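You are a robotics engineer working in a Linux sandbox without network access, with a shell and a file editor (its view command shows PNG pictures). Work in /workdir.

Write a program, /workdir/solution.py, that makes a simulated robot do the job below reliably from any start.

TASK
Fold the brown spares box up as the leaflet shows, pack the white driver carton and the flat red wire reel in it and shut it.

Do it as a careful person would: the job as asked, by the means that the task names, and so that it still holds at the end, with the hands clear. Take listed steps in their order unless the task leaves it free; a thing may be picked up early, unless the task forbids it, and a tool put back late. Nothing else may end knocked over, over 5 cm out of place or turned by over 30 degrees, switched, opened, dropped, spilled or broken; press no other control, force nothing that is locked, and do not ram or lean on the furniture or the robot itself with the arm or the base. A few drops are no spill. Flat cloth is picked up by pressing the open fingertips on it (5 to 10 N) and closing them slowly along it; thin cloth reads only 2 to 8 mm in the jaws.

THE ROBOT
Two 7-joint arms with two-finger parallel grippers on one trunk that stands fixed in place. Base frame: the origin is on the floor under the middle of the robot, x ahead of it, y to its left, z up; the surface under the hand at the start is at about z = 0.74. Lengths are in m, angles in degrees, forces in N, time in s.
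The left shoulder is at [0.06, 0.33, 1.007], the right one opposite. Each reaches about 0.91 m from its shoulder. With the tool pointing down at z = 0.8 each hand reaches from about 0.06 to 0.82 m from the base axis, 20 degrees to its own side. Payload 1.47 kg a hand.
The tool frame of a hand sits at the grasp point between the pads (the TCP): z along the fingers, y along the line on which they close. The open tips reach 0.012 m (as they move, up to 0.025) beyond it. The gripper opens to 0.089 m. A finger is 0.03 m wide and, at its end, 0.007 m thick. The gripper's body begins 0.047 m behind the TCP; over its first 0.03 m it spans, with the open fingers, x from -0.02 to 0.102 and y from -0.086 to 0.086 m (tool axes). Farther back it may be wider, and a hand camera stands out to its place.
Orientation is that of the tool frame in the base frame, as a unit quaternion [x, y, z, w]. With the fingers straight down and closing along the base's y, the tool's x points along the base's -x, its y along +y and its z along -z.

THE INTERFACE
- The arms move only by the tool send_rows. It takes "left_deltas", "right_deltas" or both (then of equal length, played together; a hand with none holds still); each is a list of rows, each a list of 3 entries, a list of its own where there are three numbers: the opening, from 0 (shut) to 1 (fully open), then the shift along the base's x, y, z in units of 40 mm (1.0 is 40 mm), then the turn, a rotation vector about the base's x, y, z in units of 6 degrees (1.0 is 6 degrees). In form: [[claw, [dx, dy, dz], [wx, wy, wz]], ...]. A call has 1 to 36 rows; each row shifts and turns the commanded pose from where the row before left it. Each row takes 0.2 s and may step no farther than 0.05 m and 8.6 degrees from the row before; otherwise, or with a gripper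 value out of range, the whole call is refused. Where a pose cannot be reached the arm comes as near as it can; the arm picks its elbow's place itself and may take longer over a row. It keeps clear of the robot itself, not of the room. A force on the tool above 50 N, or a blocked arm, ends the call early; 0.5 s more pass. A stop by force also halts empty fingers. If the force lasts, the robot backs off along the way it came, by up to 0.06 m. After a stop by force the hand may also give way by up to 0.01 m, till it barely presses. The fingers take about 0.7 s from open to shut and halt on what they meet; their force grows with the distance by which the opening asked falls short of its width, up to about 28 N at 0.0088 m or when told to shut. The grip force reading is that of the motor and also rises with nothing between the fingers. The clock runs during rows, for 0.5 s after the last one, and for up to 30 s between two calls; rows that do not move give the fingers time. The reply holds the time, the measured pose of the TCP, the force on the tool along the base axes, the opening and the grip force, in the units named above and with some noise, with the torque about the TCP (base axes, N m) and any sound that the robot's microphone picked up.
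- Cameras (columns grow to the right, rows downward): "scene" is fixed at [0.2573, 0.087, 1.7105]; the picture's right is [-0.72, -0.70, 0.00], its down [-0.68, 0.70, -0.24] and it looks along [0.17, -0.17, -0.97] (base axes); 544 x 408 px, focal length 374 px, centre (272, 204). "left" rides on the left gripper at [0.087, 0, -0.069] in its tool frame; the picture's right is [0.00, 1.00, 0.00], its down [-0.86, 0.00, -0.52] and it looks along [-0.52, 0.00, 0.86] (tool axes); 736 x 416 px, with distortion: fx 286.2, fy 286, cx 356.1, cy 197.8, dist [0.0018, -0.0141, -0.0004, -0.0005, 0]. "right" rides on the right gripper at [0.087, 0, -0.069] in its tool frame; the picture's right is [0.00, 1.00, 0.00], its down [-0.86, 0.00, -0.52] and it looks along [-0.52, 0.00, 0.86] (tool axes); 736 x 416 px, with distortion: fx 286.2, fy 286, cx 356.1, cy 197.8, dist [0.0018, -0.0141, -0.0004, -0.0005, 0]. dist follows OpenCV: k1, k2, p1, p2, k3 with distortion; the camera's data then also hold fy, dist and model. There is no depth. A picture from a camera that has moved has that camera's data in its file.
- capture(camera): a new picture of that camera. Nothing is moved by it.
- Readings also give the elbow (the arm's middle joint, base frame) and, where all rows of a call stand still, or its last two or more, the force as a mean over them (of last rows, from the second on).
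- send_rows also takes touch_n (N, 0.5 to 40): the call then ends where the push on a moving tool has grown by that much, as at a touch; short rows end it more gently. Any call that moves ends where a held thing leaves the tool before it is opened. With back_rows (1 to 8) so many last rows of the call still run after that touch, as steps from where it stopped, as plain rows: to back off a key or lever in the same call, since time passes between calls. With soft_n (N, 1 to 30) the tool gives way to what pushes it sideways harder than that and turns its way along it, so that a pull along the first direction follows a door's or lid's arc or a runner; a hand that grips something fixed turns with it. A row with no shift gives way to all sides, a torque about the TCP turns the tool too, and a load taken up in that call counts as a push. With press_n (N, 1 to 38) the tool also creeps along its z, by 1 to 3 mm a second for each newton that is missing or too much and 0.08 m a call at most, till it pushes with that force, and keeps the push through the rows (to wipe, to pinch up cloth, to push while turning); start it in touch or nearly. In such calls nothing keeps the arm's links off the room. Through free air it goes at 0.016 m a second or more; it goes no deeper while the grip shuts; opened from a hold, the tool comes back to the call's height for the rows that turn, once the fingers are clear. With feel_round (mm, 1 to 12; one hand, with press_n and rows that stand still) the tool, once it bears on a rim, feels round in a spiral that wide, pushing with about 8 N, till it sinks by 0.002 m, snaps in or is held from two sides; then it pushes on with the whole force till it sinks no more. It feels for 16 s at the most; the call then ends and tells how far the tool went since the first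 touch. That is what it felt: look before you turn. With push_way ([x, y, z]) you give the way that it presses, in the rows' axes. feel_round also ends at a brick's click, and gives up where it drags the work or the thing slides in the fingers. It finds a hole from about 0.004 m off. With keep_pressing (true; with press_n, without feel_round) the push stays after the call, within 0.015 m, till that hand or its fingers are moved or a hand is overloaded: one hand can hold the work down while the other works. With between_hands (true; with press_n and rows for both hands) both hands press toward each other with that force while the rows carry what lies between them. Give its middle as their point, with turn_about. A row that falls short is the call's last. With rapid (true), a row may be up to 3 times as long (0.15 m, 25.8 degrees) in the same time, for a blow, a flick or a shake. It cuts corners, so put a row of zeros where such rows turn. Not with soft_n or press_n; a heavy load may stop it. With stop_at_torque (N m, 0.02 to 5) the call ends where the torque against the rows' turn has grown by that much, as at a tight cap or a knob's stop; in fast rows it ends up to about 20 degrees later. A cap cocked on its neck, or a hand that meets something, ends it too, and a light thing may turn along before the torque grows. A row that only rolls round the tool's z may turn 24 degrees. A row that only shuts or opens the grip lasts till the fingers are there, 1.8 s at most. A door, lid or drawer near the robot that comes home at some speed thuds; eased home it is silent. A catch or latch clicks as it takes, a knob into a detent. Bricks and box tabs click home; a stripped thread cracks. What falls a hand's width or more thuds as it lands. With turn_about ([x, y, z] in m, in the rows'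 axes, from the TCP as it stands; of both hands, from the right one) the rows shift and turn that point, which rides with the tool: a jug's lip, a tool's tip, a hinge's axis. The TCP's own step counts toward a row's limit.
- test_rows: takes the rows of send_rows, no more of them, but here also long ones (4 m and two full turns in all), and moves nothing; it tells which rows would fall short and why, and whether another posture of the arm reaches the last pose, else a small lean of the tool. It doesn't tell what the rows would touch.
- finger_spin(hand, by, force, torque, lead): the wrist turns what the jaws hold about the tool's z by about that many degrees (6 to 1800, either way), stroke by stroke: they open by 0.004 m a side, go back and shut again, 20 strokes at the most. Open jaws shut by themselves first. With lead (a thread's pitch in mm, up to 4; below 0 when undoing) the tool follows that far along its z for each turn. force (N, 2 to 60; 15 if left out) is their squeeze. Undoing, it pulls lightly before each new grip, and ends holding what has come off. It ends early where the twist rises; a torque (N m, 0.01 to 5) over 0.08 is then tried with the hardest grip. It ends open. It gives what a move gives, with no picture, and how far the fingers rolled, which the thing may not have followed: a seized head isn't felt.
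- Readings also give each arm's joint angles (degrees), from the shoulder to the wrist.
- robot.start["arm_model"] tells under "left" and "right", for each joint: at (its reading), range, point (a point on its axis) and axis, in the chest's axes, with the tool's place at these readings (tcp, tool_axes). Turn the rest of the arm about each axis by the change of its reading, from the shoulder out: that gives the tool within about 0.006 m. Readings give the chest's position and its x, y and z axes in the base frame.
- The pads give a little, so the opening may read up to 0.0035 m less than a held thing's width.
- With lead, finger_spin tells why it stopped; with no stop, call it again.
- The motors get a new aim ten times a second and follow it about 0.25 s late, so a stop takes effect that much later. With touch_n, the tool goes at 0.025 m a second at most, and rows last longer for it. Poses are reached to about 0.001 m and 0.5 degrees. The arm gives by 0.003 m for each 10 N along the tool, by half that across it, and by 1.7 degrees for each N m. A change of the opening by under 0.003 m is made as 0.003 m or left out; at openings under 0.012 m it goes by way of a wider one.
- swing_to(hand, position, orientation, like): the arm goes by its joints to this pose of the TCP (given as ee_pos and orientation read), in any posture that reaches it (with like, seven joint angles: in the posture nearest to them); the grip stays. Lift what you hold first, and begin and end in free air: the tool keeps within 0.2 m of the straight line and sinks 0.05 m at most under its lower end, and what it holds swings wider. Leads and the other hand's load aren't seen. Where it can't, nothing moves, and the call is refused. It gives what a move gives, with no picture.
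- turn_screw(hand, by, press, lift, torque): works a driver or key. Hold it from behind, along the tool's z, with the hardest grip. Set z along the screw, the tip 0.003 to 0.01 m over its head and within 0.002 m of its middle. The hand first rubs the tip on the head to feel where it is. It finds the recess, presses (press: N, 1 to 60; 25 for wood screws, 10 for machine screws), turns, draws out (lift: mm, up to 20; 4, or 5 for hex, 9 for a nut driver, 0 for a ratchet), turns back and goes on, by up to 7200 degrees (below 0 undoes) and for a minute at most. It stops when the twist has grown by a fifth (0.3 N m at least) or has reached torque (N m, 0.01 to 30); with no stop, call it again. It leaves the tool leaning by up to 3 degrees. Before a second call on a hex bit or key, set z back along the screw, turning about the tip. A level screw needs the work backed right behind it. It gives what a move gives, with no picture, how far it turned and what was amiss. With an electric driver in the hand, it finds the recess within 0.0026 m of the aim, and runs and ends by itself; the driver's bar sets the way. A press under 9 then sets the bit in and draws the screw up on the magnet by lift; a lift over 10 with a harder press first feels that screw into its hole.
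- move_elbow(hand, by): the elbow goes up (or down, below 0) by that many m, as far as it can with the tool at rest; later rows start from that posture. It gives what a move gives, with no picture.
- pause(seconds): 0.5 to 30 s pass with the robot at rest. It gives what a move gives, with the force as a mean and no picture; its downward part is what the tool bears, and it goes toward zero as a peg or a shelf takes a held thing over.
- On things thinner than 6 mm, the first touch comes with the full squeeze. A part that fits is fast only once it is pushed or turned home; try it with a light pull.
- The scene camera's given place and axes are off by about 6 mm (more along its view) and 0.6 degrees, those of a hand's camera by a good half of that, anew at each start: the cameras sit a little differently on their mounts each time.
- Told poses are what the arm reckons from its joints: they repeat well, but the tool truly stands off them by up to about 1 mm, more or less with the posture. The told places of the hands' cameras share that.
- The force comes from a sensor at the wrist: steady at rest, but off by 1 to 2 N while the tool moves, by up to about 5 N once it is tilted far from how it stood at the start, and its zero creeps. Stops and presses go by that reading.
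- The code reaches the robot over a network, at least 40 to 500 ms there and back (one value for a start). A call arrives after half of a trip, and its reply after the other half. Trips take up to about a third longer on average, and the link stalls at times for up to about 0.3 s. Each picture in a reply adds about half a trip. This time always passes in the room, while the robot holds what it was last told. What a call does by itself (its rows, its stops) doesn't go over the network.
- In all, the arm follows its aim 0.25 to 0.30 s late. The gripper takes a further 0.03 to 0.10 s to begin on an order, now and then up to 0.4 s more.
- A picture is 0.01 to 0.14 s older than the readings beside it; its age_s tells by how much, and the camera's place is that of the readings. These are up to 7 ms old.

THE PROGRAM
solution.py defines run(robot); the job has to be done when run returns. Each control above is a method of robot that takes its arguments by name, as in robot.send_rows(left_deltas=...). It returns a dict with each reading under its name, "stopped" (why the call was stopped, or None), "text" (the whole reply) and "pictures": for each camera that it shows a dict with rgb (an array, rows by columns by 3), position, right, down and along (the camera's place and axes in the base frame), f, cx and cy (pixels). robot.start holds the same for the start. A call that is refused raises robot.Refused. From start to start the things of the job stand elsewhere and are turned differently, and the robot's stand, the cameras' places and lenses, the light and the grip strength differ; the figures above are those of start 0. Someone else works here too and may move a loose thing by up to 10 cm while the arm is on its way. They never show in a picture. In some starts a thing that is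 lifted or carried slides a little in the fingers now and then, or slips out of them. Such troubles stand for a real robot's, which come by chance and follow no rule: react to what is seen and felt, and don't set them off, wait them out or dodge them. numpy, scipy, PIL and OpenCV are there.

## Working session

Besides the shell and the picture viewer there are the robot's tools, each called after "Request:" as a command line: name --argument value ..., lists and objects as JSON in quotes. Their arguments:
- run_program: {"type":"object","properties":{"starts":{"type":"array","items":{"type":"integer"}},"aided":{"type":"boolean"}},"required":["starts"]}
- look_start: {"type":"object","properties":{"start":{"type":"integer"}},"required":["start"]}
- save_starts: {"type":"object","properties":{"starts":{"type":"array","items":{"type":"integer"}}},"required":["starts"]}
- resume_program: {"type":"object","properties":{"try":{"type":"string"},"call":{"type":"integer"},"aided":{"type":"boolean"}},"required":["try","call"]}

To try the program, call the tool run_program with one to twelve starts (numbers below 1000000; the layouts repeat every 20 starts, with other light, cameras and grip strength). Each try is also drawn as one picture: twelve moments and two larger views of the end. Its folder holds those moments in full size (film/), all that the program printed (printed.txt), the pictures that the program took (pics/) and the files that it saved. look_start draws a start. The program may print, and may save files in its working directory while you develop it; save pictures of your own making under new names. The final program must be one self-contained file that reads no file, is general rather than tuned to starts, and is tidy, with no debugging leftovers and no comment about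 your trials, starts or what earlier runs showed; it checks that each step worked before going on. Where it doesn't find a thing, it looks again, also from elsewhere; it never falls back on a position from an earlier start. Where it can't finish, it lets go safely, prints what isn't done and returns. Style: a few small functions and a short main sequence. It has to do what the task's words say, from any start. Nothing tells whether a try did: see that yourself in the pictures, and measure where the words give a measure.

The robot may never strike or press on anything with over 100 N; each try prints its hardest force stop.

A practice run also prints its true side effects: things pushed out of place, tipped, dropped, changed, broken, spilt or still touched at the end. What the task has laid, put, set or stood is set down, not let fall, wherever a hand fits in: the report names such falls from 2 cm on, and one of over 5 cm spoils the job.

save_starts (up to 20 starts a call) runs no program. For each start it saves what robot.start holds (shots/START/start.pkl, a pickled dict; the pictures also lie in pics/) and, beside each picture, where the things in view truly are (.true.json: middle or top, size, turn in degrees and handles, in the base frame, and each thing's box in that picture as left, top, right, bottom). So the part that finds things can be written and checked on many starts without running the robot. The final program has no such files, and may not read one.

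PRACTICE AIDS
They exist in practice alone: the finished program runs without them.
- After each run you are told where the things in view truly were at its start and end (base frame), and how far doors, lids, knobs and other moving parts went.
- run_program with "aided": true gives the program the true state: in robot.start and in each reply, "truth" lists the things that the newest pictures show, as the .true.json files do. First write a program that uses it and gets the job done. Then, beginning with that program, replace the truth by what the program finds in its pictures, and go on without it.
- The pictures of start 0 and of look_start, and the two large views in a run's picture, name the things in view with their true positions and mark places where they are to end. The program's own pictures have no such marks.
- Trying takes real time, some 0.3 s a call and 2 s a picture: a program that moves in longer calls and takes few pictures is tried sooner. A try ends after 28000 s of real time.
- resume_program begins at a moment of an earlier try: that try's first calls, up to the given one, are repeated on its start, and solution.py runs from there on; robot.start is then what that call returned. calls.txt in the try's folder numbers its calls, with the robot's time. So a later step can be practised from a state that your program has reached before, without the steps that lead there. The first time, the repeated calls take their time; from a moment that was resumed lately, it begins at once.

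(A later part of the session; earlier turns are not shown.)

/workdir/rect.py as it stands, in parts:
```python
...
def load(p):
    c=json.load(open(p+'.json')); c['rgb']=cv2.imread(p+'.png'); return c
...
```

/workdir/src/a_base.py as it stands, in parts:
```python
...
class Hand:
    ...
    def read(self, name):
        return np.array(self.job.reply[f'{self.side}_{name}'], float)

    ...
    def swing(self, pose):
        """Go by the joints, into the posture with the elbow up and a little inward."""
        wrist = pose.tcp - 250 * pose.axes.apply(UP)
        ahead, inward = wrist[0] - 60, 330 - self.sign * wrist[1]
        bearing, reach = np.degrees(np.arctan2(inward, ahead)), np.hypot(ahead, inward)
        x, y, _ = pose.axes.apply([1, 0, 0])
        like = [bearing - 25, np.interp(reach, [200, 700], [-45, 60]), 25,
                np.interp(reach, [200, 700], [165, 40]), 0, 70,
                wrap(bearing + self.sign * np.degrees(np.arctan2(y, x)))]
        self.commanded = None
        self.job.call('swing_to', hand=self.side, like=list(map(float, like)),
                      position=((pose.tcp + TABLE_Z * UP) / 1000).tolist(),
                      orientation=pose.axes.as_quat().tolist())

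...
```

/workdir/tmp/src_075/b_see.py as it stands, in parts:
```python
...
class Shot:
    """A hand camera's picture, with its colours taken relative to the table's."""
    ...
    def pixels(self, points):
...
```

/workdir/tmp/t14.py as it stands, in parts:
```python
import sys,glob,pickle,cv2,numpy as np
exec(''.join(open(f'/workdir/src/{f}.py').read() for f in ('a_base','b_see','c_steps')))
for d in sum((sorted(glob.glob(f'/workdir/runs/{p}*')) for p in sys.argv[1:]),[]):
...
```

```bash
cd /workdir && grep -E "^   1(1[6-9]|2[0-9]|3[6-9]|4[0-1]) " runs/085_start5294/printed.txt | sed 's/^ *//' | cut -c1-110; grep -E "^   1(2[2-4]|4[6-9]|5[0-1]) .*TRUE" runs/081_start5378/printed.txt | cut -c1-80;  grep -E "^   1(6[6-9]|7[0-3]) " runs/081_start5378/printed.txt | cut -c1-100; python3 - <<'E'
import glob,json,cv2,numpy as np
exec(''.join(open(f'/workdir/src/{f}.py').read() for f in ('a_base','b_see')))
T=[]
for d in sorted(glob.glob('/workdir/runs/07[89]*')+glob.glob('/workdir/runs/080*')):
    p=sorted(glob.glob(d+'/pics/*_right.png'))[1]; c=json.load(open(p[:-3]+'json')); im=cv2.imread(p)
    c=c.get('camera',c) if 'position' not in c else c
    s=Shot({**c,'rgb':im[...,::-1]},np.zeros(6))
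    x,y=np.meshgrid(np.arange(330,450,3),np.arange(-400,-1000,-2),indexing='ij')
    u,v=np.float32(s.pixels(np.stack([x,y,0*x],-1))); t=cv2.remap(im,u,v,cv2.INTER_LINEAR)
    for k in (50,100,150,200): t[:5,k]=(0,0,255)
    cv2.putText(t,str(int(d.split('start')[1])%20),(2,30),0,0.6,(0,255,255),2); T.append(t)
cv2.imwrite('/workdir/tmp/walls.png',np.hstack([np.vstack(T[k:k+10]) for k in (0,10)]))
E
```

```text
116 push<hold_down l [ 434.3 -149.2 3.6] F[-9.2 10.6 36.2] g0.0
117 rise<fold_panel r [ 53.5 -113.6 229.8] F[-0.9 0. 0.3] g0.0 X-478 q[ 21 -22 -18 133 -7 67 6]
118 fold_panel<fold_near_side r [-111.6 19.8 169.4] F[-0.7 -0. 0.2] g0.0 X-465
119 rise<look r [-110.8 19.6 170. ] F[-0.8 0.2 0.2] g0.0 X-465
120 shot<look r [-110.8 19.6 169.9] F[-0.6 -0.2 0.2] g0.0 X-465
121 shot<look TRUE box(415,-208,-18.0)
122 fold_panel<fold_near_side r [-167.7 19.4 120. ] F[-0.8 -0.2 0. ] g0.0 X-467 q[ 32 -34 11 161 8 52 54]
123 pry<fold_panel r [-167.6 20.5 25.4] F[-0.8 -0.4 0. ] g0.0 X-410
124 feel<lower r [-167.2 20.3 6.9] F[-0.7 -0. 0.4] g0.0 X-397
125 feel<pry r [-167.8 20. 0.2] F[-0.5 -0.4 0.1] g0.0 X-392 STOP touch
126 pry<fold_panel r [-159.7 19.3 0. ] F[-2.7 0.5 0.3] g0.0 X-393 STOP touch
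127 pry<fold_panel r [-159.6 19.3 0. ] F[-5.4 -1. 1.2] g0.0 X-393
128 push<pry r [-155.8 18.5 0.7] F[-0.5 -0.2 0.1] g0.0 X-395 STOP the force on the tool passed its limit at 50
129 grip<let_go r [-157.4 18.3 0.1] F[-0.5 -0.3 0.2] g0.0 X-395
136 rise<survey l [ 5.5 61.9 300.3] F[-0.5 0.6 -1.4] g0.0
137 swing<survey l [-94.9 377.8 309.9] F[0.7 0.3 0.9] g0.0 q[ 23 -36 3 142 -14 48 34]
138 grip<survey l [-94.9 377.8 309.8] F[0.8 0.5 1. ] g0.0
139 tuck_elbow<survey r [-156.4 18.5 200. ] F[-0.8 -0.2 0. ] g0.0 X-478 q[ 29 -38 10 150 7 68 52]
140 rise<survey r [-156.7 18.4 215.1] F[-0.7 -0.2 0.1] g0.0 X-479 q[ 28 -39 10 148 7 71 52]
141 rise<survey r [-155.9 19.2 300.6] F[-0.7 -0.3 0.2] g0.0 X-482 q[ 29 -38 8 134 5 85 53]
   124 shot<look TRUE box(411,-124,11.0)
   148 shot<survey TRUE box(415,-125,12.0) carton(318,306,1.0) e reel(320,421,10
   150 shot<survey TRUE box(415,-125,12.0) carton(318,306,1.0) e reel(320,421,10
   166 pry<fold_panel r [-167.2 19.9 25.6] F[-0.5 0.2 -0.6] g0.0
   167 feel<lower r [-167.3 19.6 6.4] F[-0.4 -0. -0.4] g0.0
   168 feel<pry r [-167.7 20.6 0.1] F[ 0.1 0.1 -0.9] g0.0 STOP touch
   169 pry<fold_panel r [-161.8 20.3 0.4] F[-0.4 -0. -0.9] g0.0 STOP touch
   170 pry<fold_panel r [-161.5 19.9 0.2] F[-4.2 1.3 0.4] g0.0
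   171 push<pry r [-158.6 17.9 0.2] F[-14.2 -2.5 5.6] g0.0
   172 push<pry r [-132.4 19.8 44.1] F[-0.3 -0.1 -0.6] g0.0
   173 pry<fold_panel r [-168.9 20.1 32.2] F[ 0.1 0.2 -0.6] g0.0
```

View /workdir/tmp/walls.png

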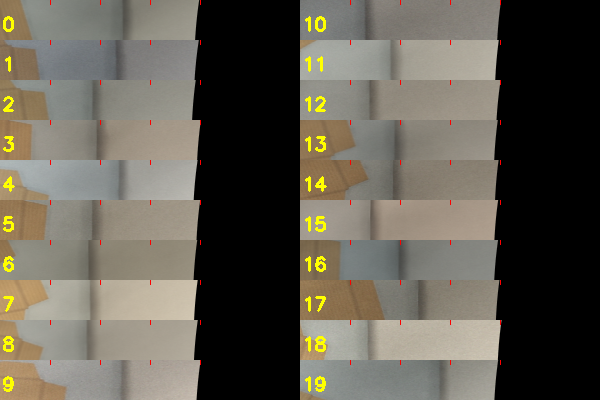

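```bash
cd /workdir && ./bd final && wc -l solution.py && awk 'length>110' solution.py | wc -l && grep -n -i -E "truth|open\(|pickle|imwrite|imread|debug|start [0-9]|trial" solution.py; python3 -m pyflakes solution.py 2>&1 | head; cat solution.py | sed -n 1,330p
```

```text
1159 solution.py
0
python3.13: No module named pyflakes
"""Fold the spares box, pack the driver carton and the wire reel in it, and shut it.

Lengths are in mm, angles in degrees, forces in N; heights count from the table.
In the box's own frame the origin is the middle of its floor, x runs from the near side
to the far side and y from the lid to the front wall.
"""
from collections import namedtuple

import cv2
import numpy as np
from scipy.ndimage import map_coordinates
from scipy.optimize import minimize
from scipy.spatial.transform import Rotation

TABLE_Z = 740
OPEN = 88.7
UP = np.array([0, 0, 1.0])

Pose = namedtuple('Pose', 'tcp axes gap')


class Trouble(Exception):
    """A step did not work."""


# ---------------------------------------------------------------- geometry

def vec(*parts):
    return np.array(parts, float)


def sin(angle):
    return np.sin(np.radians(angle))


def cos(angle):
    return np.cos(np.radians(angle))


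def wrap(angle, period=360):
    return (angle + period / 2) % period - period / 2


def rotation(vector):
    return Rotation.from_rotvec(vector, degrees=True)


def tool(heading, lean=0, side=90):
    """Fingers down, the camera towards `heading`, the wrist leaning towards `side`."""
    upright = rotation(heading * UP) * rotation([180, 0, 0])
    return rotation(lean * vec(-sin(side), cos(side), 0)) * upright


def tip_reach(gap):
    """How far the fingertips stand out beyond the TCP."""
    return np.sqrt(55 ** 2 - (gap / 2 - 9) ** 2) - 30


class Place(namedtuple('Place', 'x y yaw')):
    """A frame on the table."""

    def way(self, direction):
        return rotation(self.yaw * UP).apply(direction)

    def point(self, local):
        return self.way(local) + [self.x, self.y, 0]

    def local(self, point):
        return rotation(-self.yaw * UP).apply(point - vec(self.x, self.y, 0))

    def child(self, x, y, yaw=0):
        return Place(*self.point([x, y, 0])[:2], self.yaw + yaw)

    def distance(self, other):
        return np.hypot(self.x - other.x, self.y - other.y)

    def tips(self, point, axes, gap=0, corner=(0, 0)):
        """The pose that has the fingertips' middle, or a `corner` off it, at this point."""
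        axes = rotation(self.yaw * UP) * axes
        return Pose(self.point(point) - axes.apply([*corner, tip_reach(gap)]), axes, gap)


BASE = Place(0, 0, 0)


# ---------------------------------------------------------------- hands

class Hand:
    def __init__(self, job, side):
        self.job, self.side = job, side
        self.sign = 1 if side == 'left' else -1
        self.gap = min(self.opening(), OPEN)
        self.mount = np.zeros(6)
        self.commanded, self.pressing = None, False

    def read(self, name):
        return np.array(self.job.reply[f'{self.side}_{name}'], float)

    def opening(self):
        return 1000 * float(self.read('opening'))

    def pose(self):
        tcp = 1000 * self.read('ee_pos') - TABLE_Z * UP
        return Pose(tcp, Rotation.from_quat(self.read('orientation')), self.gap)

    def tip(self, corner=(0, 0)):
        tcp, axes, _ = self.pose()
        return tcp + axes.apply([*corner, tip_reach(self.opening())])

    def loaded(self):
        return np.linalg.norm(self.read('ft_force')) > 2

    def aim(self, shift=(0, 0, 0), gap=None):
        """The commanded pose, from which the arm gives way under load, plus a shift."""
        tcp, axes, _ = self.commanded or self.pose()
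        if self.loaded() and not self.commanded:
            tcp = tcp - axes.apply(axes.inv().apply(self.read('ft_force')) * [0.15, 0.15, 0.33])
        return Pose(tcp + shift, axes, self.gap if gap is None else gap)

    def path(self, poses, step, turn):
        path = [self.aim()]
        for goal in poses:
            start = path[-1]
            shift = goal.tcp - start.tcp
            swing = (goal.axes * start.axes.inv()).as_rotvec(degrees=True)
            count = 1 + int(max(np.linalg.norm(shift) / step, np.linalg.norm(swing) / turn))
            path += [Pose(start.tcp + k * shift, rotation(k * swing) * start.axes,
                          start.gap + k * (goal.gap - start.gap))
                     for k in np.arange(1, count + 1) / count]
        return path

    def send(self, path, options):
        rows = [[float(np.clip(b.gap / OPEN, 0, 1)), ((b.tcp - a.tcp) / 40).tolist(),
                 ((b.axes * a.axes.inv()).as_rotvec(degrees=True) / 6).tolist()]
                for a, b in zip(path, path[1:])]
        releases = self.loaded() and path[-1].gap > path[0].gap
        reply = self.job.call('send_rows', **{self.side + '_deltas': rows}, **options)
        stop, self.gap = reply['stopped'] or '', path[-1].gap
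        self.pressing = 'keep_pressing' in options and not stop
        known = not stop and 'press_n' not in options
        self.commanded = path[-1] if known and (releases or self.loaded()) else None
        if 'blocked' in stop or 'limit' in stop and 'touch_n' not in options:
            raise Trouble(f'the {self.side} arm ran into something')
        if not stop and 'out of reach' in reply['text']:
            if np.linalg.norm(self.pose().tcp - path[-1].tcp) > 12:
                raise Trouble(f'the {self.side} arm cannot reach its place')
        return stop

    def go(self, *poses, step=30, turn=8, still=0, **options):
        """Move through the poses; returns why the move ended early, or ''."""
        path = self.path(poses, step, turn)
        path += path[-1:] * still
        while len(path) > 1:
            stop = self.send(path[:37], options)
            if 'held thing left' in stop:
                here = self.pose().tcp
                reached = np.argmin([np.linalg.norm(pose.tcp - here) for pose in path[1:37]])
                path = self.path(path[1 + reached:], step, turn)
            elif stop:
                return stop
            else:
                path = path[36:]
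        return ''

    def shape(self, *poses, **options):
        """Move through the poses, settling at each."""
        for pose in poses:
            self.go(pose, **options)

    def feel(self, pose, force=4, step=1.2):
        """Creep to the pose; true if something is touched on the way."""
        return 'force' in self.go(pose, step=step, touch_n=force)

    def lower(self, pose):
        """Creep to a pose that should be free."""
        if self.feel(pose, 10, step=3):
            raise Trouble(f'the {self.side} hand met something on its way down')

    def push(self, force, way, *poses, **options):
        self.go(*poses or [self.aim()], press_n=force, push_way=list(map(float, way)), **options)

    def grip(self, gap):
        self.go(self.aim(gap=gap), still=4)
        return self.opening()

    def rise(self, height=110):
        tcp, axes, gap = self.pose()
        lift = max(height - self.tip()[2], 0)
        self.shape(*(Pose(tcp + z * UP, axes, gap) for z in sorted({min(lift, 15), lift})))

    def swing(self, pose):
        """Go by the joints, into the posture with the elbow up and a little inward."""
        wrist = pose.tcp - 250 * pose.axes.apply(UP)
        ahead, inward = wrist[0] - 60, 330 - self.sign * wrist[1]
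        bearing, reach = np.degrees(np.arctan2(inward, ahead)), np.hypot(ahead, inward)
        x, y, _ = pose.axes.apply([1, 0, 0])
        like = [bearing - 25, np.interp(reach, [200, 700], [-45, 60]), 25,
                np.interp(reach, [200, 700], [165, 40]), 0, 70,
                wrap(bearing + self.sign * np.degrees(np.arctan2(y, x)))]
        self.commanded = None
        self.job.call('swing_to', hand=self.side, like=list(map(float, like)),
                      position=((pose.tcp + TABLE_Z * UP) / 1000).tolist(),
                      orientation=pose.axes.as_quat().tolist())

    def tuck_elbow(self):
        """Bring the elbow up, away from the wall."""
        if abs(self.read('elbow')[1]) > 0.36:
            self.job.call('move_elbow', hand=self.side, by=0.1)

    def shot(self):
        self.go(self.aim())
        return Shot(self.job.call('capture', camera=self.side)['pictures'][self.side], self.mount)


# ---------------------------------------------------------------- the blank

def strip(half, y0, y1):
    return [(-half, y0), (half, y0), (half, y1), (-half, y1)]


def blank_panels():
    """Each panel's parent, hinge on the flat blank (heading outward) and outline."""
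    tabs = [(x * s, y) for s in (1, -1)
            for x, y in ((88.5, 190.5), (69, 190.5), (66, 193.5), (35, 193.5), (32, 190.5))[::s]]
    panels = {
        'floor': (None, Place(0, -76.5, 90), strip(91.5, -76.5, 76.5)),
        'front wall': ('floor', Place(0, 76.5, 90), strip(93, 76.5, 131.5)),
        'wall top': ('front wall', Place(0, 131.5, 90), strip(88.5, 131.5, 138.2)),
        'inner wall': ('wall top', Place(0, 138.2, 90), [(-88.5, 138.2), (88.5, 138.2), *tabs]),
        'back wall': (None, Place(0, -76.5, -90), strip(93, -76.5, -131.5)),
        'lid': ('back wall', Place(0, -131.5, -90), strip(87, -131.5, -275)),
        'flap': ('lid', Place(0, -275, -90), [(-82, -275), (82, -275), (70, -321), (-70, -321)])}
    side = vec((91.5, -73), (146.5, -73), (146.5, 73), (91.5, 73))
    ear = vec((94.5, 73), (144.5, 73), (144.5, 113), (134.5, 132.7), (94.5, 132.7))
    wing = vec((87, -138.5), (97, -140), (106, -146.5), (118, -159.5), (126, -171.5),
               (134.5, -190), (134.5, -250), (87, -268))
    for name, s, heading in (('near', -1, 180), ('far', 1, 0)):
        panels[f'{name} side'] = ('floor', Place(91.5 * s, 20, heading), side * (s, 1))
        panels[f'{name} wing'] = ('lid', Place(87 * s, -210, heading), wing * (s, 1))
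        for end, t in (('front', 1), ('back', -1)):
            panels[f'{name} {end} ear'] = (f'{name} side', Place(0, 73 * t, 90 * t), ear * (s, t))
    return panels


PANELS = blank_panels()


def outlines(place, angles):
    """Points all round each panel of a box at this place, with its creases at these angles."""
    rings = []
    for name, (_, _, corners) in PANELS.items():
        closed = vec(*corners, corners[0])
        along = np.linspace(0, len(corners), 121)
        ring = np.c_[(*(np.interp(along, range(len(closed)), c) for c in closed.T), 0 * along)]
        while name:
            parent, hinge, _ = PANELS[name]
            if name in angles:
                pivot = hinge.point([0, 0, 0])
                ring = rotation(hinge.way([0, -angles[name], 0])).apply(ring - pivot) + pivot
            name = parent
        rings.append(ring + 2 * UP)
    return place.point(np.vstack(rings)).reshape(len(rings), -1, 3)


# ---------------------------------------------------------------- seeing

MAP_CORNER = vec(100, -750)
MAP_SIZE = (750, 1450)
CARD_TINT = 0.48


def blur(image, sigma):
    return cv2.GaussianBlur(image, (0, 0), sigma)


def cells(points):
    """Column and row of table points in a map."""
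    return np.round(points[..., :2] - MAP_CORNER).astype(np.int32)


class Shot:
    """A hand camera's picture, with its colours taken relative to the table's."""

    def __init__(self, picture, mount):
        self.picture, self.mount, self.slopes = picture, mount, {}
        logs = np.log(blur(np.float32(picture['rgb']), 0.7) + 4)
        self.light = logs[..., 1]
        red, yellow = logs[..., 0] - self.light, self.light - logs[..., 2]
        lit = self.light > 4.2
        counts = [np.mean(abs((red + yellow)[lit] - t) < 0.05) for t in np.arange(-0.5, 1, 0.02)]
        pairs = np.multiply(counts[:50], np.add(counts[24:74], 0.01))
        table = lit & (abs(red + yellow + 0.5 - 0.02 * np.argmax(pairs)) < 0.05)
        self.red, self.yellow = red - np.median(red[table]), yellow - np.median(yellow[table])
        self.card = np.clip((self.red + self.yellow) / CARD_TINT * 1.5 - 0.25, 0, 1)
        self.card *= (abs(self.red - 0.7 * self.yellow) < 0.25) & (self.light > 3.5)

    def pixels(self, points):
        camera = self.picture
        axes = rotation(self.mount[3:]).as_matrix() @ [camera[k] for k in ('right', 'down', 'along')]
        seen = (points + TABLE_Z * UP - 1000 * np.array(camera['position'])) @ axes.T + self.mount[:3]
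        x, y = (np.clip(seen[..., k] / np.maximum(seen[..., 2], 1), -1.7, 1.7) for k in (0, 1))
        k1, k2, p1, p2, k3 = camera.get('dist', np.zeros(5))
        r = x * x + y * y
        gain = 1 + r * (k1 + r * (k2 + r * k3))
        x, y = (x * gain + 2 * p1 * x * y + p2 * (r + 2 * x * x),
                y * gain + 2 * p2 * x * y + p1 * (r + 2 * y * y))
        return (camera['f'] * x + camera['cx'] - 0.5,
                camera.get('fy', camera['f']) * y + camera['cy'] - 0.5)

    def maps(self, height, *layers):
        """Layers of the picture laid out on the level at this height, one cell to a mm."""
        x, y = np.meshgrid(*(np.arange(n) + c for n, c in zip(MAP_SIZE, MAP_CORNER)))
        columns, rows = np.float32(self.pixels(np.stack([x, y, 0 * x + height], -1)))
        return [cv2.remap(np.float32(layer), columns, rows, cv2.INTER_LINEAR) for layer in layers]

    def segments(self, rings):
        """The outlines in the picture: their pieces' middles and outward normals."""
        x, y = self.pixels(rings)
        dx, dy = np.diff(x), np.diff(y)
        x, y = x[:, :-1] + dx / 2, y[:, :-1] + dy / 2
        sense = np.sign((x * dy - y * dx).sum(1, keepdims=True))
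        return np.array([y, x]), sense * np.array([-dx, dy])

    def rim(self, rings):
        """Which pieces of the outlines have no other panel just outside them."""
        covered = np.zeros(self.card.shape, np.uint8)
        for ring in np.stack(self.pixels(rings), -1):
            cv2.fillPoly(covered, [np.int32(16 * ring)], 1, shift=4)
        middles, normals = self.segments(rings)
        outside = middles + 2.5 * normals / (np.hypot(*normals) + 1e-9)
```

```bash
cd /workdir && sed -n 330,760p solution.py
```

```text
        outside = middles + 2.5 * normals / (np.hypot(*normals) + 1e-9)
        return map_coordinates(covered, outside, order=0) == 0

    def match(self, rings, rim, sigma=1.5):
        """How many pixels of the rim lie on a border between card and background."""
        if sigma not in self.slopes:
            self.slopes[sigma] = np.gradient(blur(self.card, sigma) * sigma * -2.5)
        middles, normals = (part[:, rim] for part in self.segments(rings))
        return sum(map_coordinates(slope, middles, order=1, output=float) @ normal
                   for slope, normal in zip(self.slopes[sigma], normals))


def climb(score, count):
    """The nearest top of a score, from zero, first on blurred and then on sharp pictures."""
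    best = np.zeros(count)
    for sigma in (8, 3, 1.5):
        best = minimize(lambda x: -score(x, sigma) / 100, best, method='L-BFGS-B',
                        bounds=[(x - 3 * sigma, x + 3 * sigma) for x in best],
                        options={'eps': 0.02, 'ftol': 1e-5}).x
    return best


def fit_box(shots, guess, angles, loose=()):
    """The box's place and its loose panels' angles, found from a guess, and how well they match."""
    loose = [name for name in loose if angles.get(name)]
    rims = [shot.rim(outlines(guess, angles)) for shot in shots]

    def moved(x):
        leans = {name: angles[name] + lean for name, lean in zip(loose, x[3:])}
        return guess.child(x[0], x[1], x[2] / 3), {**angles, **leans}

    def score(x, sigma=1.5):
        rings = outlines(*moved(x))
        return sum(shot.match(rings, rim, sigma) for shot, rim in zip(shots, rims)) - 0.05 * x[3:] @ x[3:]
    best = climb(score, 3 + len(loose))
    return *moved(best), score(best)


def fit_angle(shot, place, angles, name):
    """A crease's angle; where the picture does not tell, the expected one."""
    def score(angle):
        rings = outlines(place, {**angles, name: angle})
        return shot.match(rings, shot.rim(rings)) - 0.15 * abs(angle - angles[name])
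    return max(np.arange(-6, 125, 1.5), key=score)


def fit_mount(shots, place):
    """Correct a camera's seat on the hand so that its views of the flat blank agree."""
    mount, rims = shots[0].mount, [shot.rim(outlines(place, {})) for shot in shots]

    def score(x, sigma):
        mount[:] = x[3:] * [1, 1, 2, 0.1, 0.1, 0.1]
        rings = outlines(place.child(x[0], x[1], x[2] / 3), {})
        return sum(shot.match(rings, rim, sigma) for shot, rim in zip(shots, rims)) - 0.3 * x[3:] @ x[3:]
    best = climb(score, 9)
    score(best, 1.5)
    return place.child(best[0], best[1], best[2] / 3)


def footprint(place, margin=0):
    """A map of what the flat blank covers."""
    mask = np.zeros(MAP_SIZE[::-1], np.uint8)
    for ring in cells(outlines(place, {})):
        cv2.fillPoly(mask, [ring], 1)
        cv2.polylines(mask, [ring], True, 1, 2 * margin + 1)
    return mask


def disc(place, radius):
    """A map of the table within this radius of a place."""
    rows, columns = np.ogrid[:MAP_SIZE[1], :MAP_SIZE[0]]
    column, row = cells(vec(*place))
    return np.hypot(columns - column, rows - row) < radius


def find_box(shots, angles):
    """The place of the box, folded to these angles, searched over the whole table; or None."""
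    card = np.max([shot.maps(3, shot.card)[0] for shot in shots], 0)
    card = np.pad(blur(card, 2)[::5, ::5], 68) - np.float32(0.5)
    found = []
    for yaw in range(-180, 180, 5):
        shape = np.zeros((137, 137), np.float32)
        for ring in outlines(Place(340, 340, yaw), angles):
            cv2.fillPoly(shape, [np.int32(ring[:, :2] / 5 + 0.5)], 1)
        _, top, _, cell = cv2.minMaxLoc(cv2.matchTemplate(card, shape, cv2.TM_CCORR))
        found.append((2 * top / shape.sum(), Place(*MAP_CORNER + 5 * vec(*cell), yaw)))
    fits = [fit_box(shots, place, angles) for share, place in sorted(found)[-3:] if share > 0.5]
    return max(fits, key=lambda fit: fit[2])[0] if fits else None


def patches(mask, least, most):
    """Outlines of the mask's patches with an area in this range, largest first."""
    mask = cv2.morphologyEx(np.uint8(mask), cv2.MORPH_CLOSE, np.ones((3, 3)))
    found = cv2.findContours(mask, cv2.RETR_EXTERNAL, cv2.CHAIN_APPROX_NONE)[0]
    found = [c for c in found if least < cv2.contourArea(cv2.convexHull(c)) < most]
    return sorted(found, key=cv2.contourArea, reverse=True)


def find_reel(shot):
    """The reel's place, by the red disc on its top, or None."""
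    red, = shot.maps(17, np.where(shot.light > 2.5, shot.red - shot.yellow, 0))
    for patch in patches(red > 0.55, 1100, 3200):
        filled = cv2.fillPoly(np.zeros(red.shape, np.uint8), [patch], 1)
        _, radius, _, cell = cv2.minMaxLoc(cv2.distanceTransform(filled, cv2.DIST_L2, 0))
        if 18 < radius < 28:
            return Place(*MAP_CORNER + cell, 0)
    return None


def find_carton(shot):
    """The carton's place, by the green stripe along one long edge of its top, or None."""
    green, light = shot.maps(17, np.where(shot.light > 3.5, -shot.red, 0), shot.light)
    for patch in patches(green > 0.2, 800, 1900):
        cell, (length, width), yaw = cv2.minAreaRect(patch)
        if width > length:
            length, width, yaw = width, length, yaw + 90
        if 70 < length < 90 and 10 < width < 22:
            stripe = Place(*MAP_CORNER + cell, wrap(yaw, 180))
            beside = [cells(stripe.point([(x, s * y, 0) for x in range(-36, 37, 2) for y in (11, 14)]))
                      for s in (1, -1)]
            one, other = (np.median(map_coordinates(light, c.T[::-1], order=0)) for c in beside)
            return stripe.child(0, 18.3 if one > other else -18.3)
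    return None


def clutter(shots):
    """A map of where no picture shows bare table."""
    bare = []
    for shot in shots:
        rough = np.hypot(*np.gradient(blur(shot.light, 1))) > 0.025
        plain = ~rough & (np.hypot(blur(shot.red, 2), blur(shot.yellow, 2)) < 0.15) & (shot.light > 4)
        bare.append(cv2.erode(shot.maps(0, plain)[0], np.ones((9, 9))))
    return np.max(bare, 0) < 0.5


def walled(blocked):
    """The map, also blocked behind each obstacle and in front of the table's edge."""
    near, far = cells(vec((300, 0), (500, 0)))[:, 0]
    blocked = cv2.morphologyEx(np.uint8(blocked), cv2.MORPH_CLOSE, np.ones((25, 1)))
    for part in (blocked[:, near::-1], blocked[:, far:]):
        part[:] = np.maximum.accumulate(part, 1)
    return blocked > 0


def best_spot(blocked, shape, room, wish, region):
    """Where in the region the shape's points have this much room, nearest to the wish."""
    outside, inside = (cv2.distanceTransform(np.uint8(m), cv2.DIST_L2, 5) for m in (~blocked, blocked))
    free = outside - inside

    def merit(place):
        column, row = cells(shape + place[:2]).T
        least = map_coordinates(free, [row, column], order=0).min()
        return min(least, room) - 0.05 * place.distance(wish)
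    (x0, x1), (y0, y1) = region
    return max((Place(x, y, 0) for x in np.arange(x0, x1, 4) for y in np.arange(y0, y1, 4)), key=merit)


# ---------------------------------------------------------------- the job's state

FINDERS = {'reel': find_reel, 'carton': find_carton}
ITEM_WIDTH = 52
PACKING_Y = 115
FELT_EDGE = 192


class Job:
    def __init__(self, robot):
        self.robot, self.reply = robot, robot.start
        self.left, self.right = Hand(self, 'left'), Hand(self, 'right')
        self.box, self.goal, self.angles, self.items = None, None, {}, {}
        self.clicks, self.edges, self.searched = 0, [], False

    def call(self, control, **arguments):
        reply = getattr(self.robot, control)(**arguments)
        self.reply = {**self.reply, **reply}
        self.clicks += str(reply.get('heard')).count('click')
        return reply

    def loose(self):
        """The angles of the panels whose lean changes by itself."""
        names = ('floor', 'back wall') if 'inner wall' in self.angles else ('near side', 'far side')
        return {name: self.angles.get(name, 0) for name in names}

    def hinge(self, name):
        return self.box.child(*PANELS[name][1])


def stand_by(hand):
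    hand.rise(120)
    hand.go(BASE.tips((430, 330 * hand.sign, 230), tool(0), hand.gap))
    hand.tuck_elbow()


def survey(job, shift=0):
    """Pictures of the whole table from both hands."""
    for hand in (job.left, job.right):
        hand.tuck_elbow()
        hand.rise(300)
        hand.swing(BASE.tips((440, 180 * hand.sign + shift, 310), tool(0, 30, 180)))
        hand.grip(0)
    return [job.left.shot(), job.right.shot()]


def search(job, what, find):
    """What `find` makes of the table, looked at from several places if need be."""
    for shift in (0, 120, -80):
        shots = survey(job, shift)
        found = find(shots)
        if found:
            return found, shots
    raise Trouble(f'the {what} is nowhere to be seen')


def search_box(job):
    job.box, shots = search(job, 'box', lambda shots: find_box(shots, job.angles))
    return shots


def find_item(name, shots):
    return next(filter(None, map(FINDERS[name], shots)), None)


def search_item(job, name):
    return search(job, name, lambda shots: find_item(name, shots))[0]


def refit(job, shot, guesses, shifts=(0,)):
    """Take over the box's best fit to the picture, from these guesses at its loose creases."""
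    fits = [fit_box([shot], job.box.child(0, y), {**job.angles, **guess}, guess)
            for guess in guesses for y in shifts]
    place, angles, score = max(fits, key=lambda fit: fit[2])
    if score < (150 if job.searched else 320):
        raise Trouble('the box is not where it was')
    job.box, job.angles = place, angles


def look(job, hand, name):
    """Find the box again from above; returns the angle of the named crease."""
    hand.rise(170)
    shot = hand.shot()
    refit(job, shot, [job.loose()])
    refit(job, shot, [{**job.loose(), name: fit_angle(shot, job.box, {name: 0, **job.angles}, name)}])
    return job.angles[name]


# ---------------------------------------------------------------- carrying

def sight(job, name, twist):
    """Hover over an item until it is seen to lie still under the hand; returns the grasp."""
    hand = job.left
    for _ in range(5):
        place, carton = job.items[name], job.items['carton']
        if name == 'reel':
            bearing = np.degrees(np.arctan2(carton.y - place.y, carton.x - place.x))
            place = place._replace(yaw=twist + (bearing if place.distance(carton) < 130 else 0))
        grasp = place._replace(yaw=wrap(place.yaw, 180))
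        hand.rise(120)
        hand.go(grasp.tips((0, 0, 130), tool(0), 84))
        seen = FINDERS[name](hand.shot())
        job.items[name] = seen or search_item(job, name)
        if seen and seen.distance(place) < 25:
            turn = wrap(seen.yaw - grasp.yaw, 180) if name == 'carton' else 0
            return seen._replace(yaw=grasp.yaw + turn)
    raise Trouble(f'the {name} could not be sighted')


def carry(job, name, grasp, goal, height):
    """Pick an item up, take it to the goal and set it down; if that fails, bring it back."""
    hand = job.left

    def at(place, z, gap=ITEM_WIDTH - 10):
        return place.tips((0, 0, z), tool(0), ITEM_WIDTH)._replace(gap=gap)

    def held():
        return abs(hand.opening() - ITEM_WIDTH) < 5
    hand.go(at(grasp, 70, 84))
    if hand.feel(at(grasp, 4, 84), 8, step=3):
        return
    hand.grip(ITEM_WIDTH - 10)
    before = goal.child(0, 150) if height > 40 and goal.distance(grasp) > 180 else grasp
    try:
        for pose in (at(grasp, 26), at(before, 26), at(before, height), at(goal, height)):
            if held():
                hand.go(pose, step=25)
        if held():
            hand.lower(at(goal, 22))
            job.items[name] = goal
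    except Trouble:
        hand.rise(height)
        hand.go(at(grasp, height), at(grasp, 26), step=15)
        raise
    finally:
        if held():
            hand.feel(hand.aim(-hand.tip()[2] * UP))
        hand.grip(ITEM_WIDTH + 16)


def put(job, name, goal, height, margin):
    """Bring an item to the goal and see that it lies there."""
    for twist in (0, 0, 0, 45, -45, 90, 0):
        grasp = sight(job, name, twist)
        askew = abs(wrap(grasp.yaw - goal.yaw, 180)) if name == 'carton' else 0
        if max(grasp.distance(goal), askew) < margin:
            return
        carry(job, name, grasp, goal, height)
    raise Trouble(f'the {name} could not be moved')


# ---------------------------------------------------------------- the work place

def calibrate(job):
    """Find the blank, and true each hand's camera on it from four sides."""
    search_box(job)
    for hand, other, y in ((job.left, job.right, max(job.box.y, -30)), (job.right, job.left, job.box.y - 50)):
        stand_by(other)
        shots = []
        for x, side, heading in ((0, -50, -90), (45, -60, 0), (45, 60, 0), (0, 90, 90)):
            hand.go(BASE.tips((job.box.x + x, y + side, 190), tool(heading)))
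            shots.append(hand.shot())
        job.box = fit_mount(shots, find_box(shots, {}) or job.box)


def work_shape():
    """The blank's outline, and the lanes off it that the fingers and cameras use."""
    lanes = [((146, 20), (182, 20)), ((-146, -115), (170, -115)),
             ((0, 190), (0, 226)), ((80, 190), (75, 240))]
    blank = outlines(BASE, {'near side': 90})[:, ::4, :2]
    return np.vstack([*blank, *(np.linspace(*lane, 5) for lane in lanes)])


def clear_place(job):
    """Choose a place where both hands have room round the blank, and set the items aside."""
    for _ in range(4):
        shots = search_box(job)
        for name in FINDERS:
            job.items[name] = find_item(name, shots) or search_item(job, name)
        blocked = clutter(shots) & ~np.bool_(footprint(job.box, 14))
        blocked &= ~disc(job.items['carton'], 75) & ~disc(job.items['reel'], 55)
        job.goal = goal = job.goal or best_spot(walled(blocked), work_shape(), 10, Place(445, 20, 0),
                                                ((365, 500), (0, 30)))
        in_way = [name for name, place in job.items.items() if place.y < goal.y + 285]
        if not in_way:
            return
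        stand_by(job.right)
        for name in in_way:
            other, = (place for key, place in job.items.items() if key != name)
            spot = best_spot(blocked | disc(other, 40), np.zeros((1, 2)), 75,
                             Place(goal.x - 70, goal.y + (420 if name == 'reel' else 300), 0),
                             ((320, 480), (goal.y + 305, 600)))
            put(job, name, spot, 26, 15)
    raise Trouble('the items are still in the way')


# ---------------------------------------------------------------- folding

def hold_down(job, hand, y, lean, force=35):
    """Pin the card to the table at y, and keep pressing while the other hand works."""
    def at(z):
        return job.box.tips((0, y, z), tool(0, lean))
    if hand.pressing:
        return
    hand.rise()
    hand.go(at(120), at(70))
    hand.lower(at(16))
    if not hand.feel(at(-5)):
        raise Trouble('the box could not be held down')
    hand.go(hand.aim(-0.48 * force * UP), step=2)
    hand.push(force, -UP, still=8, keep_pressing=True)


def pry(hand, hinge, length, heading, force, arc):
    """Lift a flat panel by pressing on its cut edge; true if the edge came along."""
    corner, inward = (-15 * cos(heading), 0), hinge.way([-1, 0, 0])
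    sag = 1.4 * inward[0] * UP  # the arm dips as it pushes away from the trunk

    def at(x, z):
        return hinge.tips((x, 0, z), tool(heading), 0, corner)
    hand.go(at(length + 6, 25))
    hand.lower(at(length + 6, 7))
    hand.feel(at(length + 6, -6))
    table = hand.tip()[2]
    hand.go(hand.aim(0.7 * UP), hand.aim(0.7 * UP + 14 * inward), step=1, touch_n=5)
    down = (table - 0.2 - hand.tip()[2]) * UP
    hand.go(hand.aim(down), hand.aim(down + 2 * inward))
    hand.push(force, inward, hand.aim(sag), step=0.3, still=5)
    hand.job.edges.append(hand.tip(corner))
    hand.push(force, inward, *(hand.aim(hinge.way([cos(a) - 1, 0, sin(a)]) * length)
                               for a in np.linspace(0, arc, 17)[1:]))
    load = hand.read('ft_force')
    hand.go(at(length + 8, 0.6 * length), step=10)
    return (hand.read('ft_force') - load) @ inward > 1.5


def bend(hand, hinge, length, heading, top, dwell):
    """Get under a lifted panel and bend it over to the top angle, which sets its crease."""
    def at(x, z):
        return hinge.tips((x, 0, z + 1.5), tool(heading), 0, (-15 * cos(heading), 0))

    def behind(a):
        if a < 90:
            return at((length - 2) * cos(a) + 1.5 * sin(a), max(2, length * sin(a) - 11 - 12 * cos(a)))
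        return at((length - 11) * cos(a) + 1.5 * sin(a), (length - 11) * sin(a) - 1.5 * cos(a))
    hand.go(at(length + 7, 15))
    hand.go(at(length + 7, 3), step=4)
    hand.go(*map(behind, np.linspace(20, top, top // 8)), step=8, still=3)
    if dwell:
        hand.push(9, hinge.way([-sin(top), 0, cos(top)]), still=10)
        hand.job.call('pause', seconds=dwell)
    out = 30 if top > 90 else length + 7
    hand.go(*map(behind, range(top - 15, 89, -15)), at(out, length - 11), at(out, 110), step=15)


def fold_panel(job, hand, name, length, top, least, heading=180, force=12, dwell=0, arcs=(50,)):
    """Fold a panel up until it is seen to rest at the least angle or more."""
    for count in range(7):
        hand.rise()
        hand.go(job.hinge(name).tips((20 if heading else -30, 0, 170), tool(heading)))
        angle = look(job, hand, name)
        if angle >= least:
            return
        hinge = job.hinge(name)
        hand.go(hinge.tips((length + 21, 0, 120), tool(heading)))
        lifted = angle > 12
        if not lifted:
            for arc in arcs:
                lifted = pry(hand, hinge, length, heading, force + count % 3, arc)
        if lifted:
            bend(hand, hinge, length, heading, top + (4 if angle > least - 15 else 0), dwell)
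            job.angles[name] = least + 4
    raise Trouble(f'the {name} does not stay up')
```

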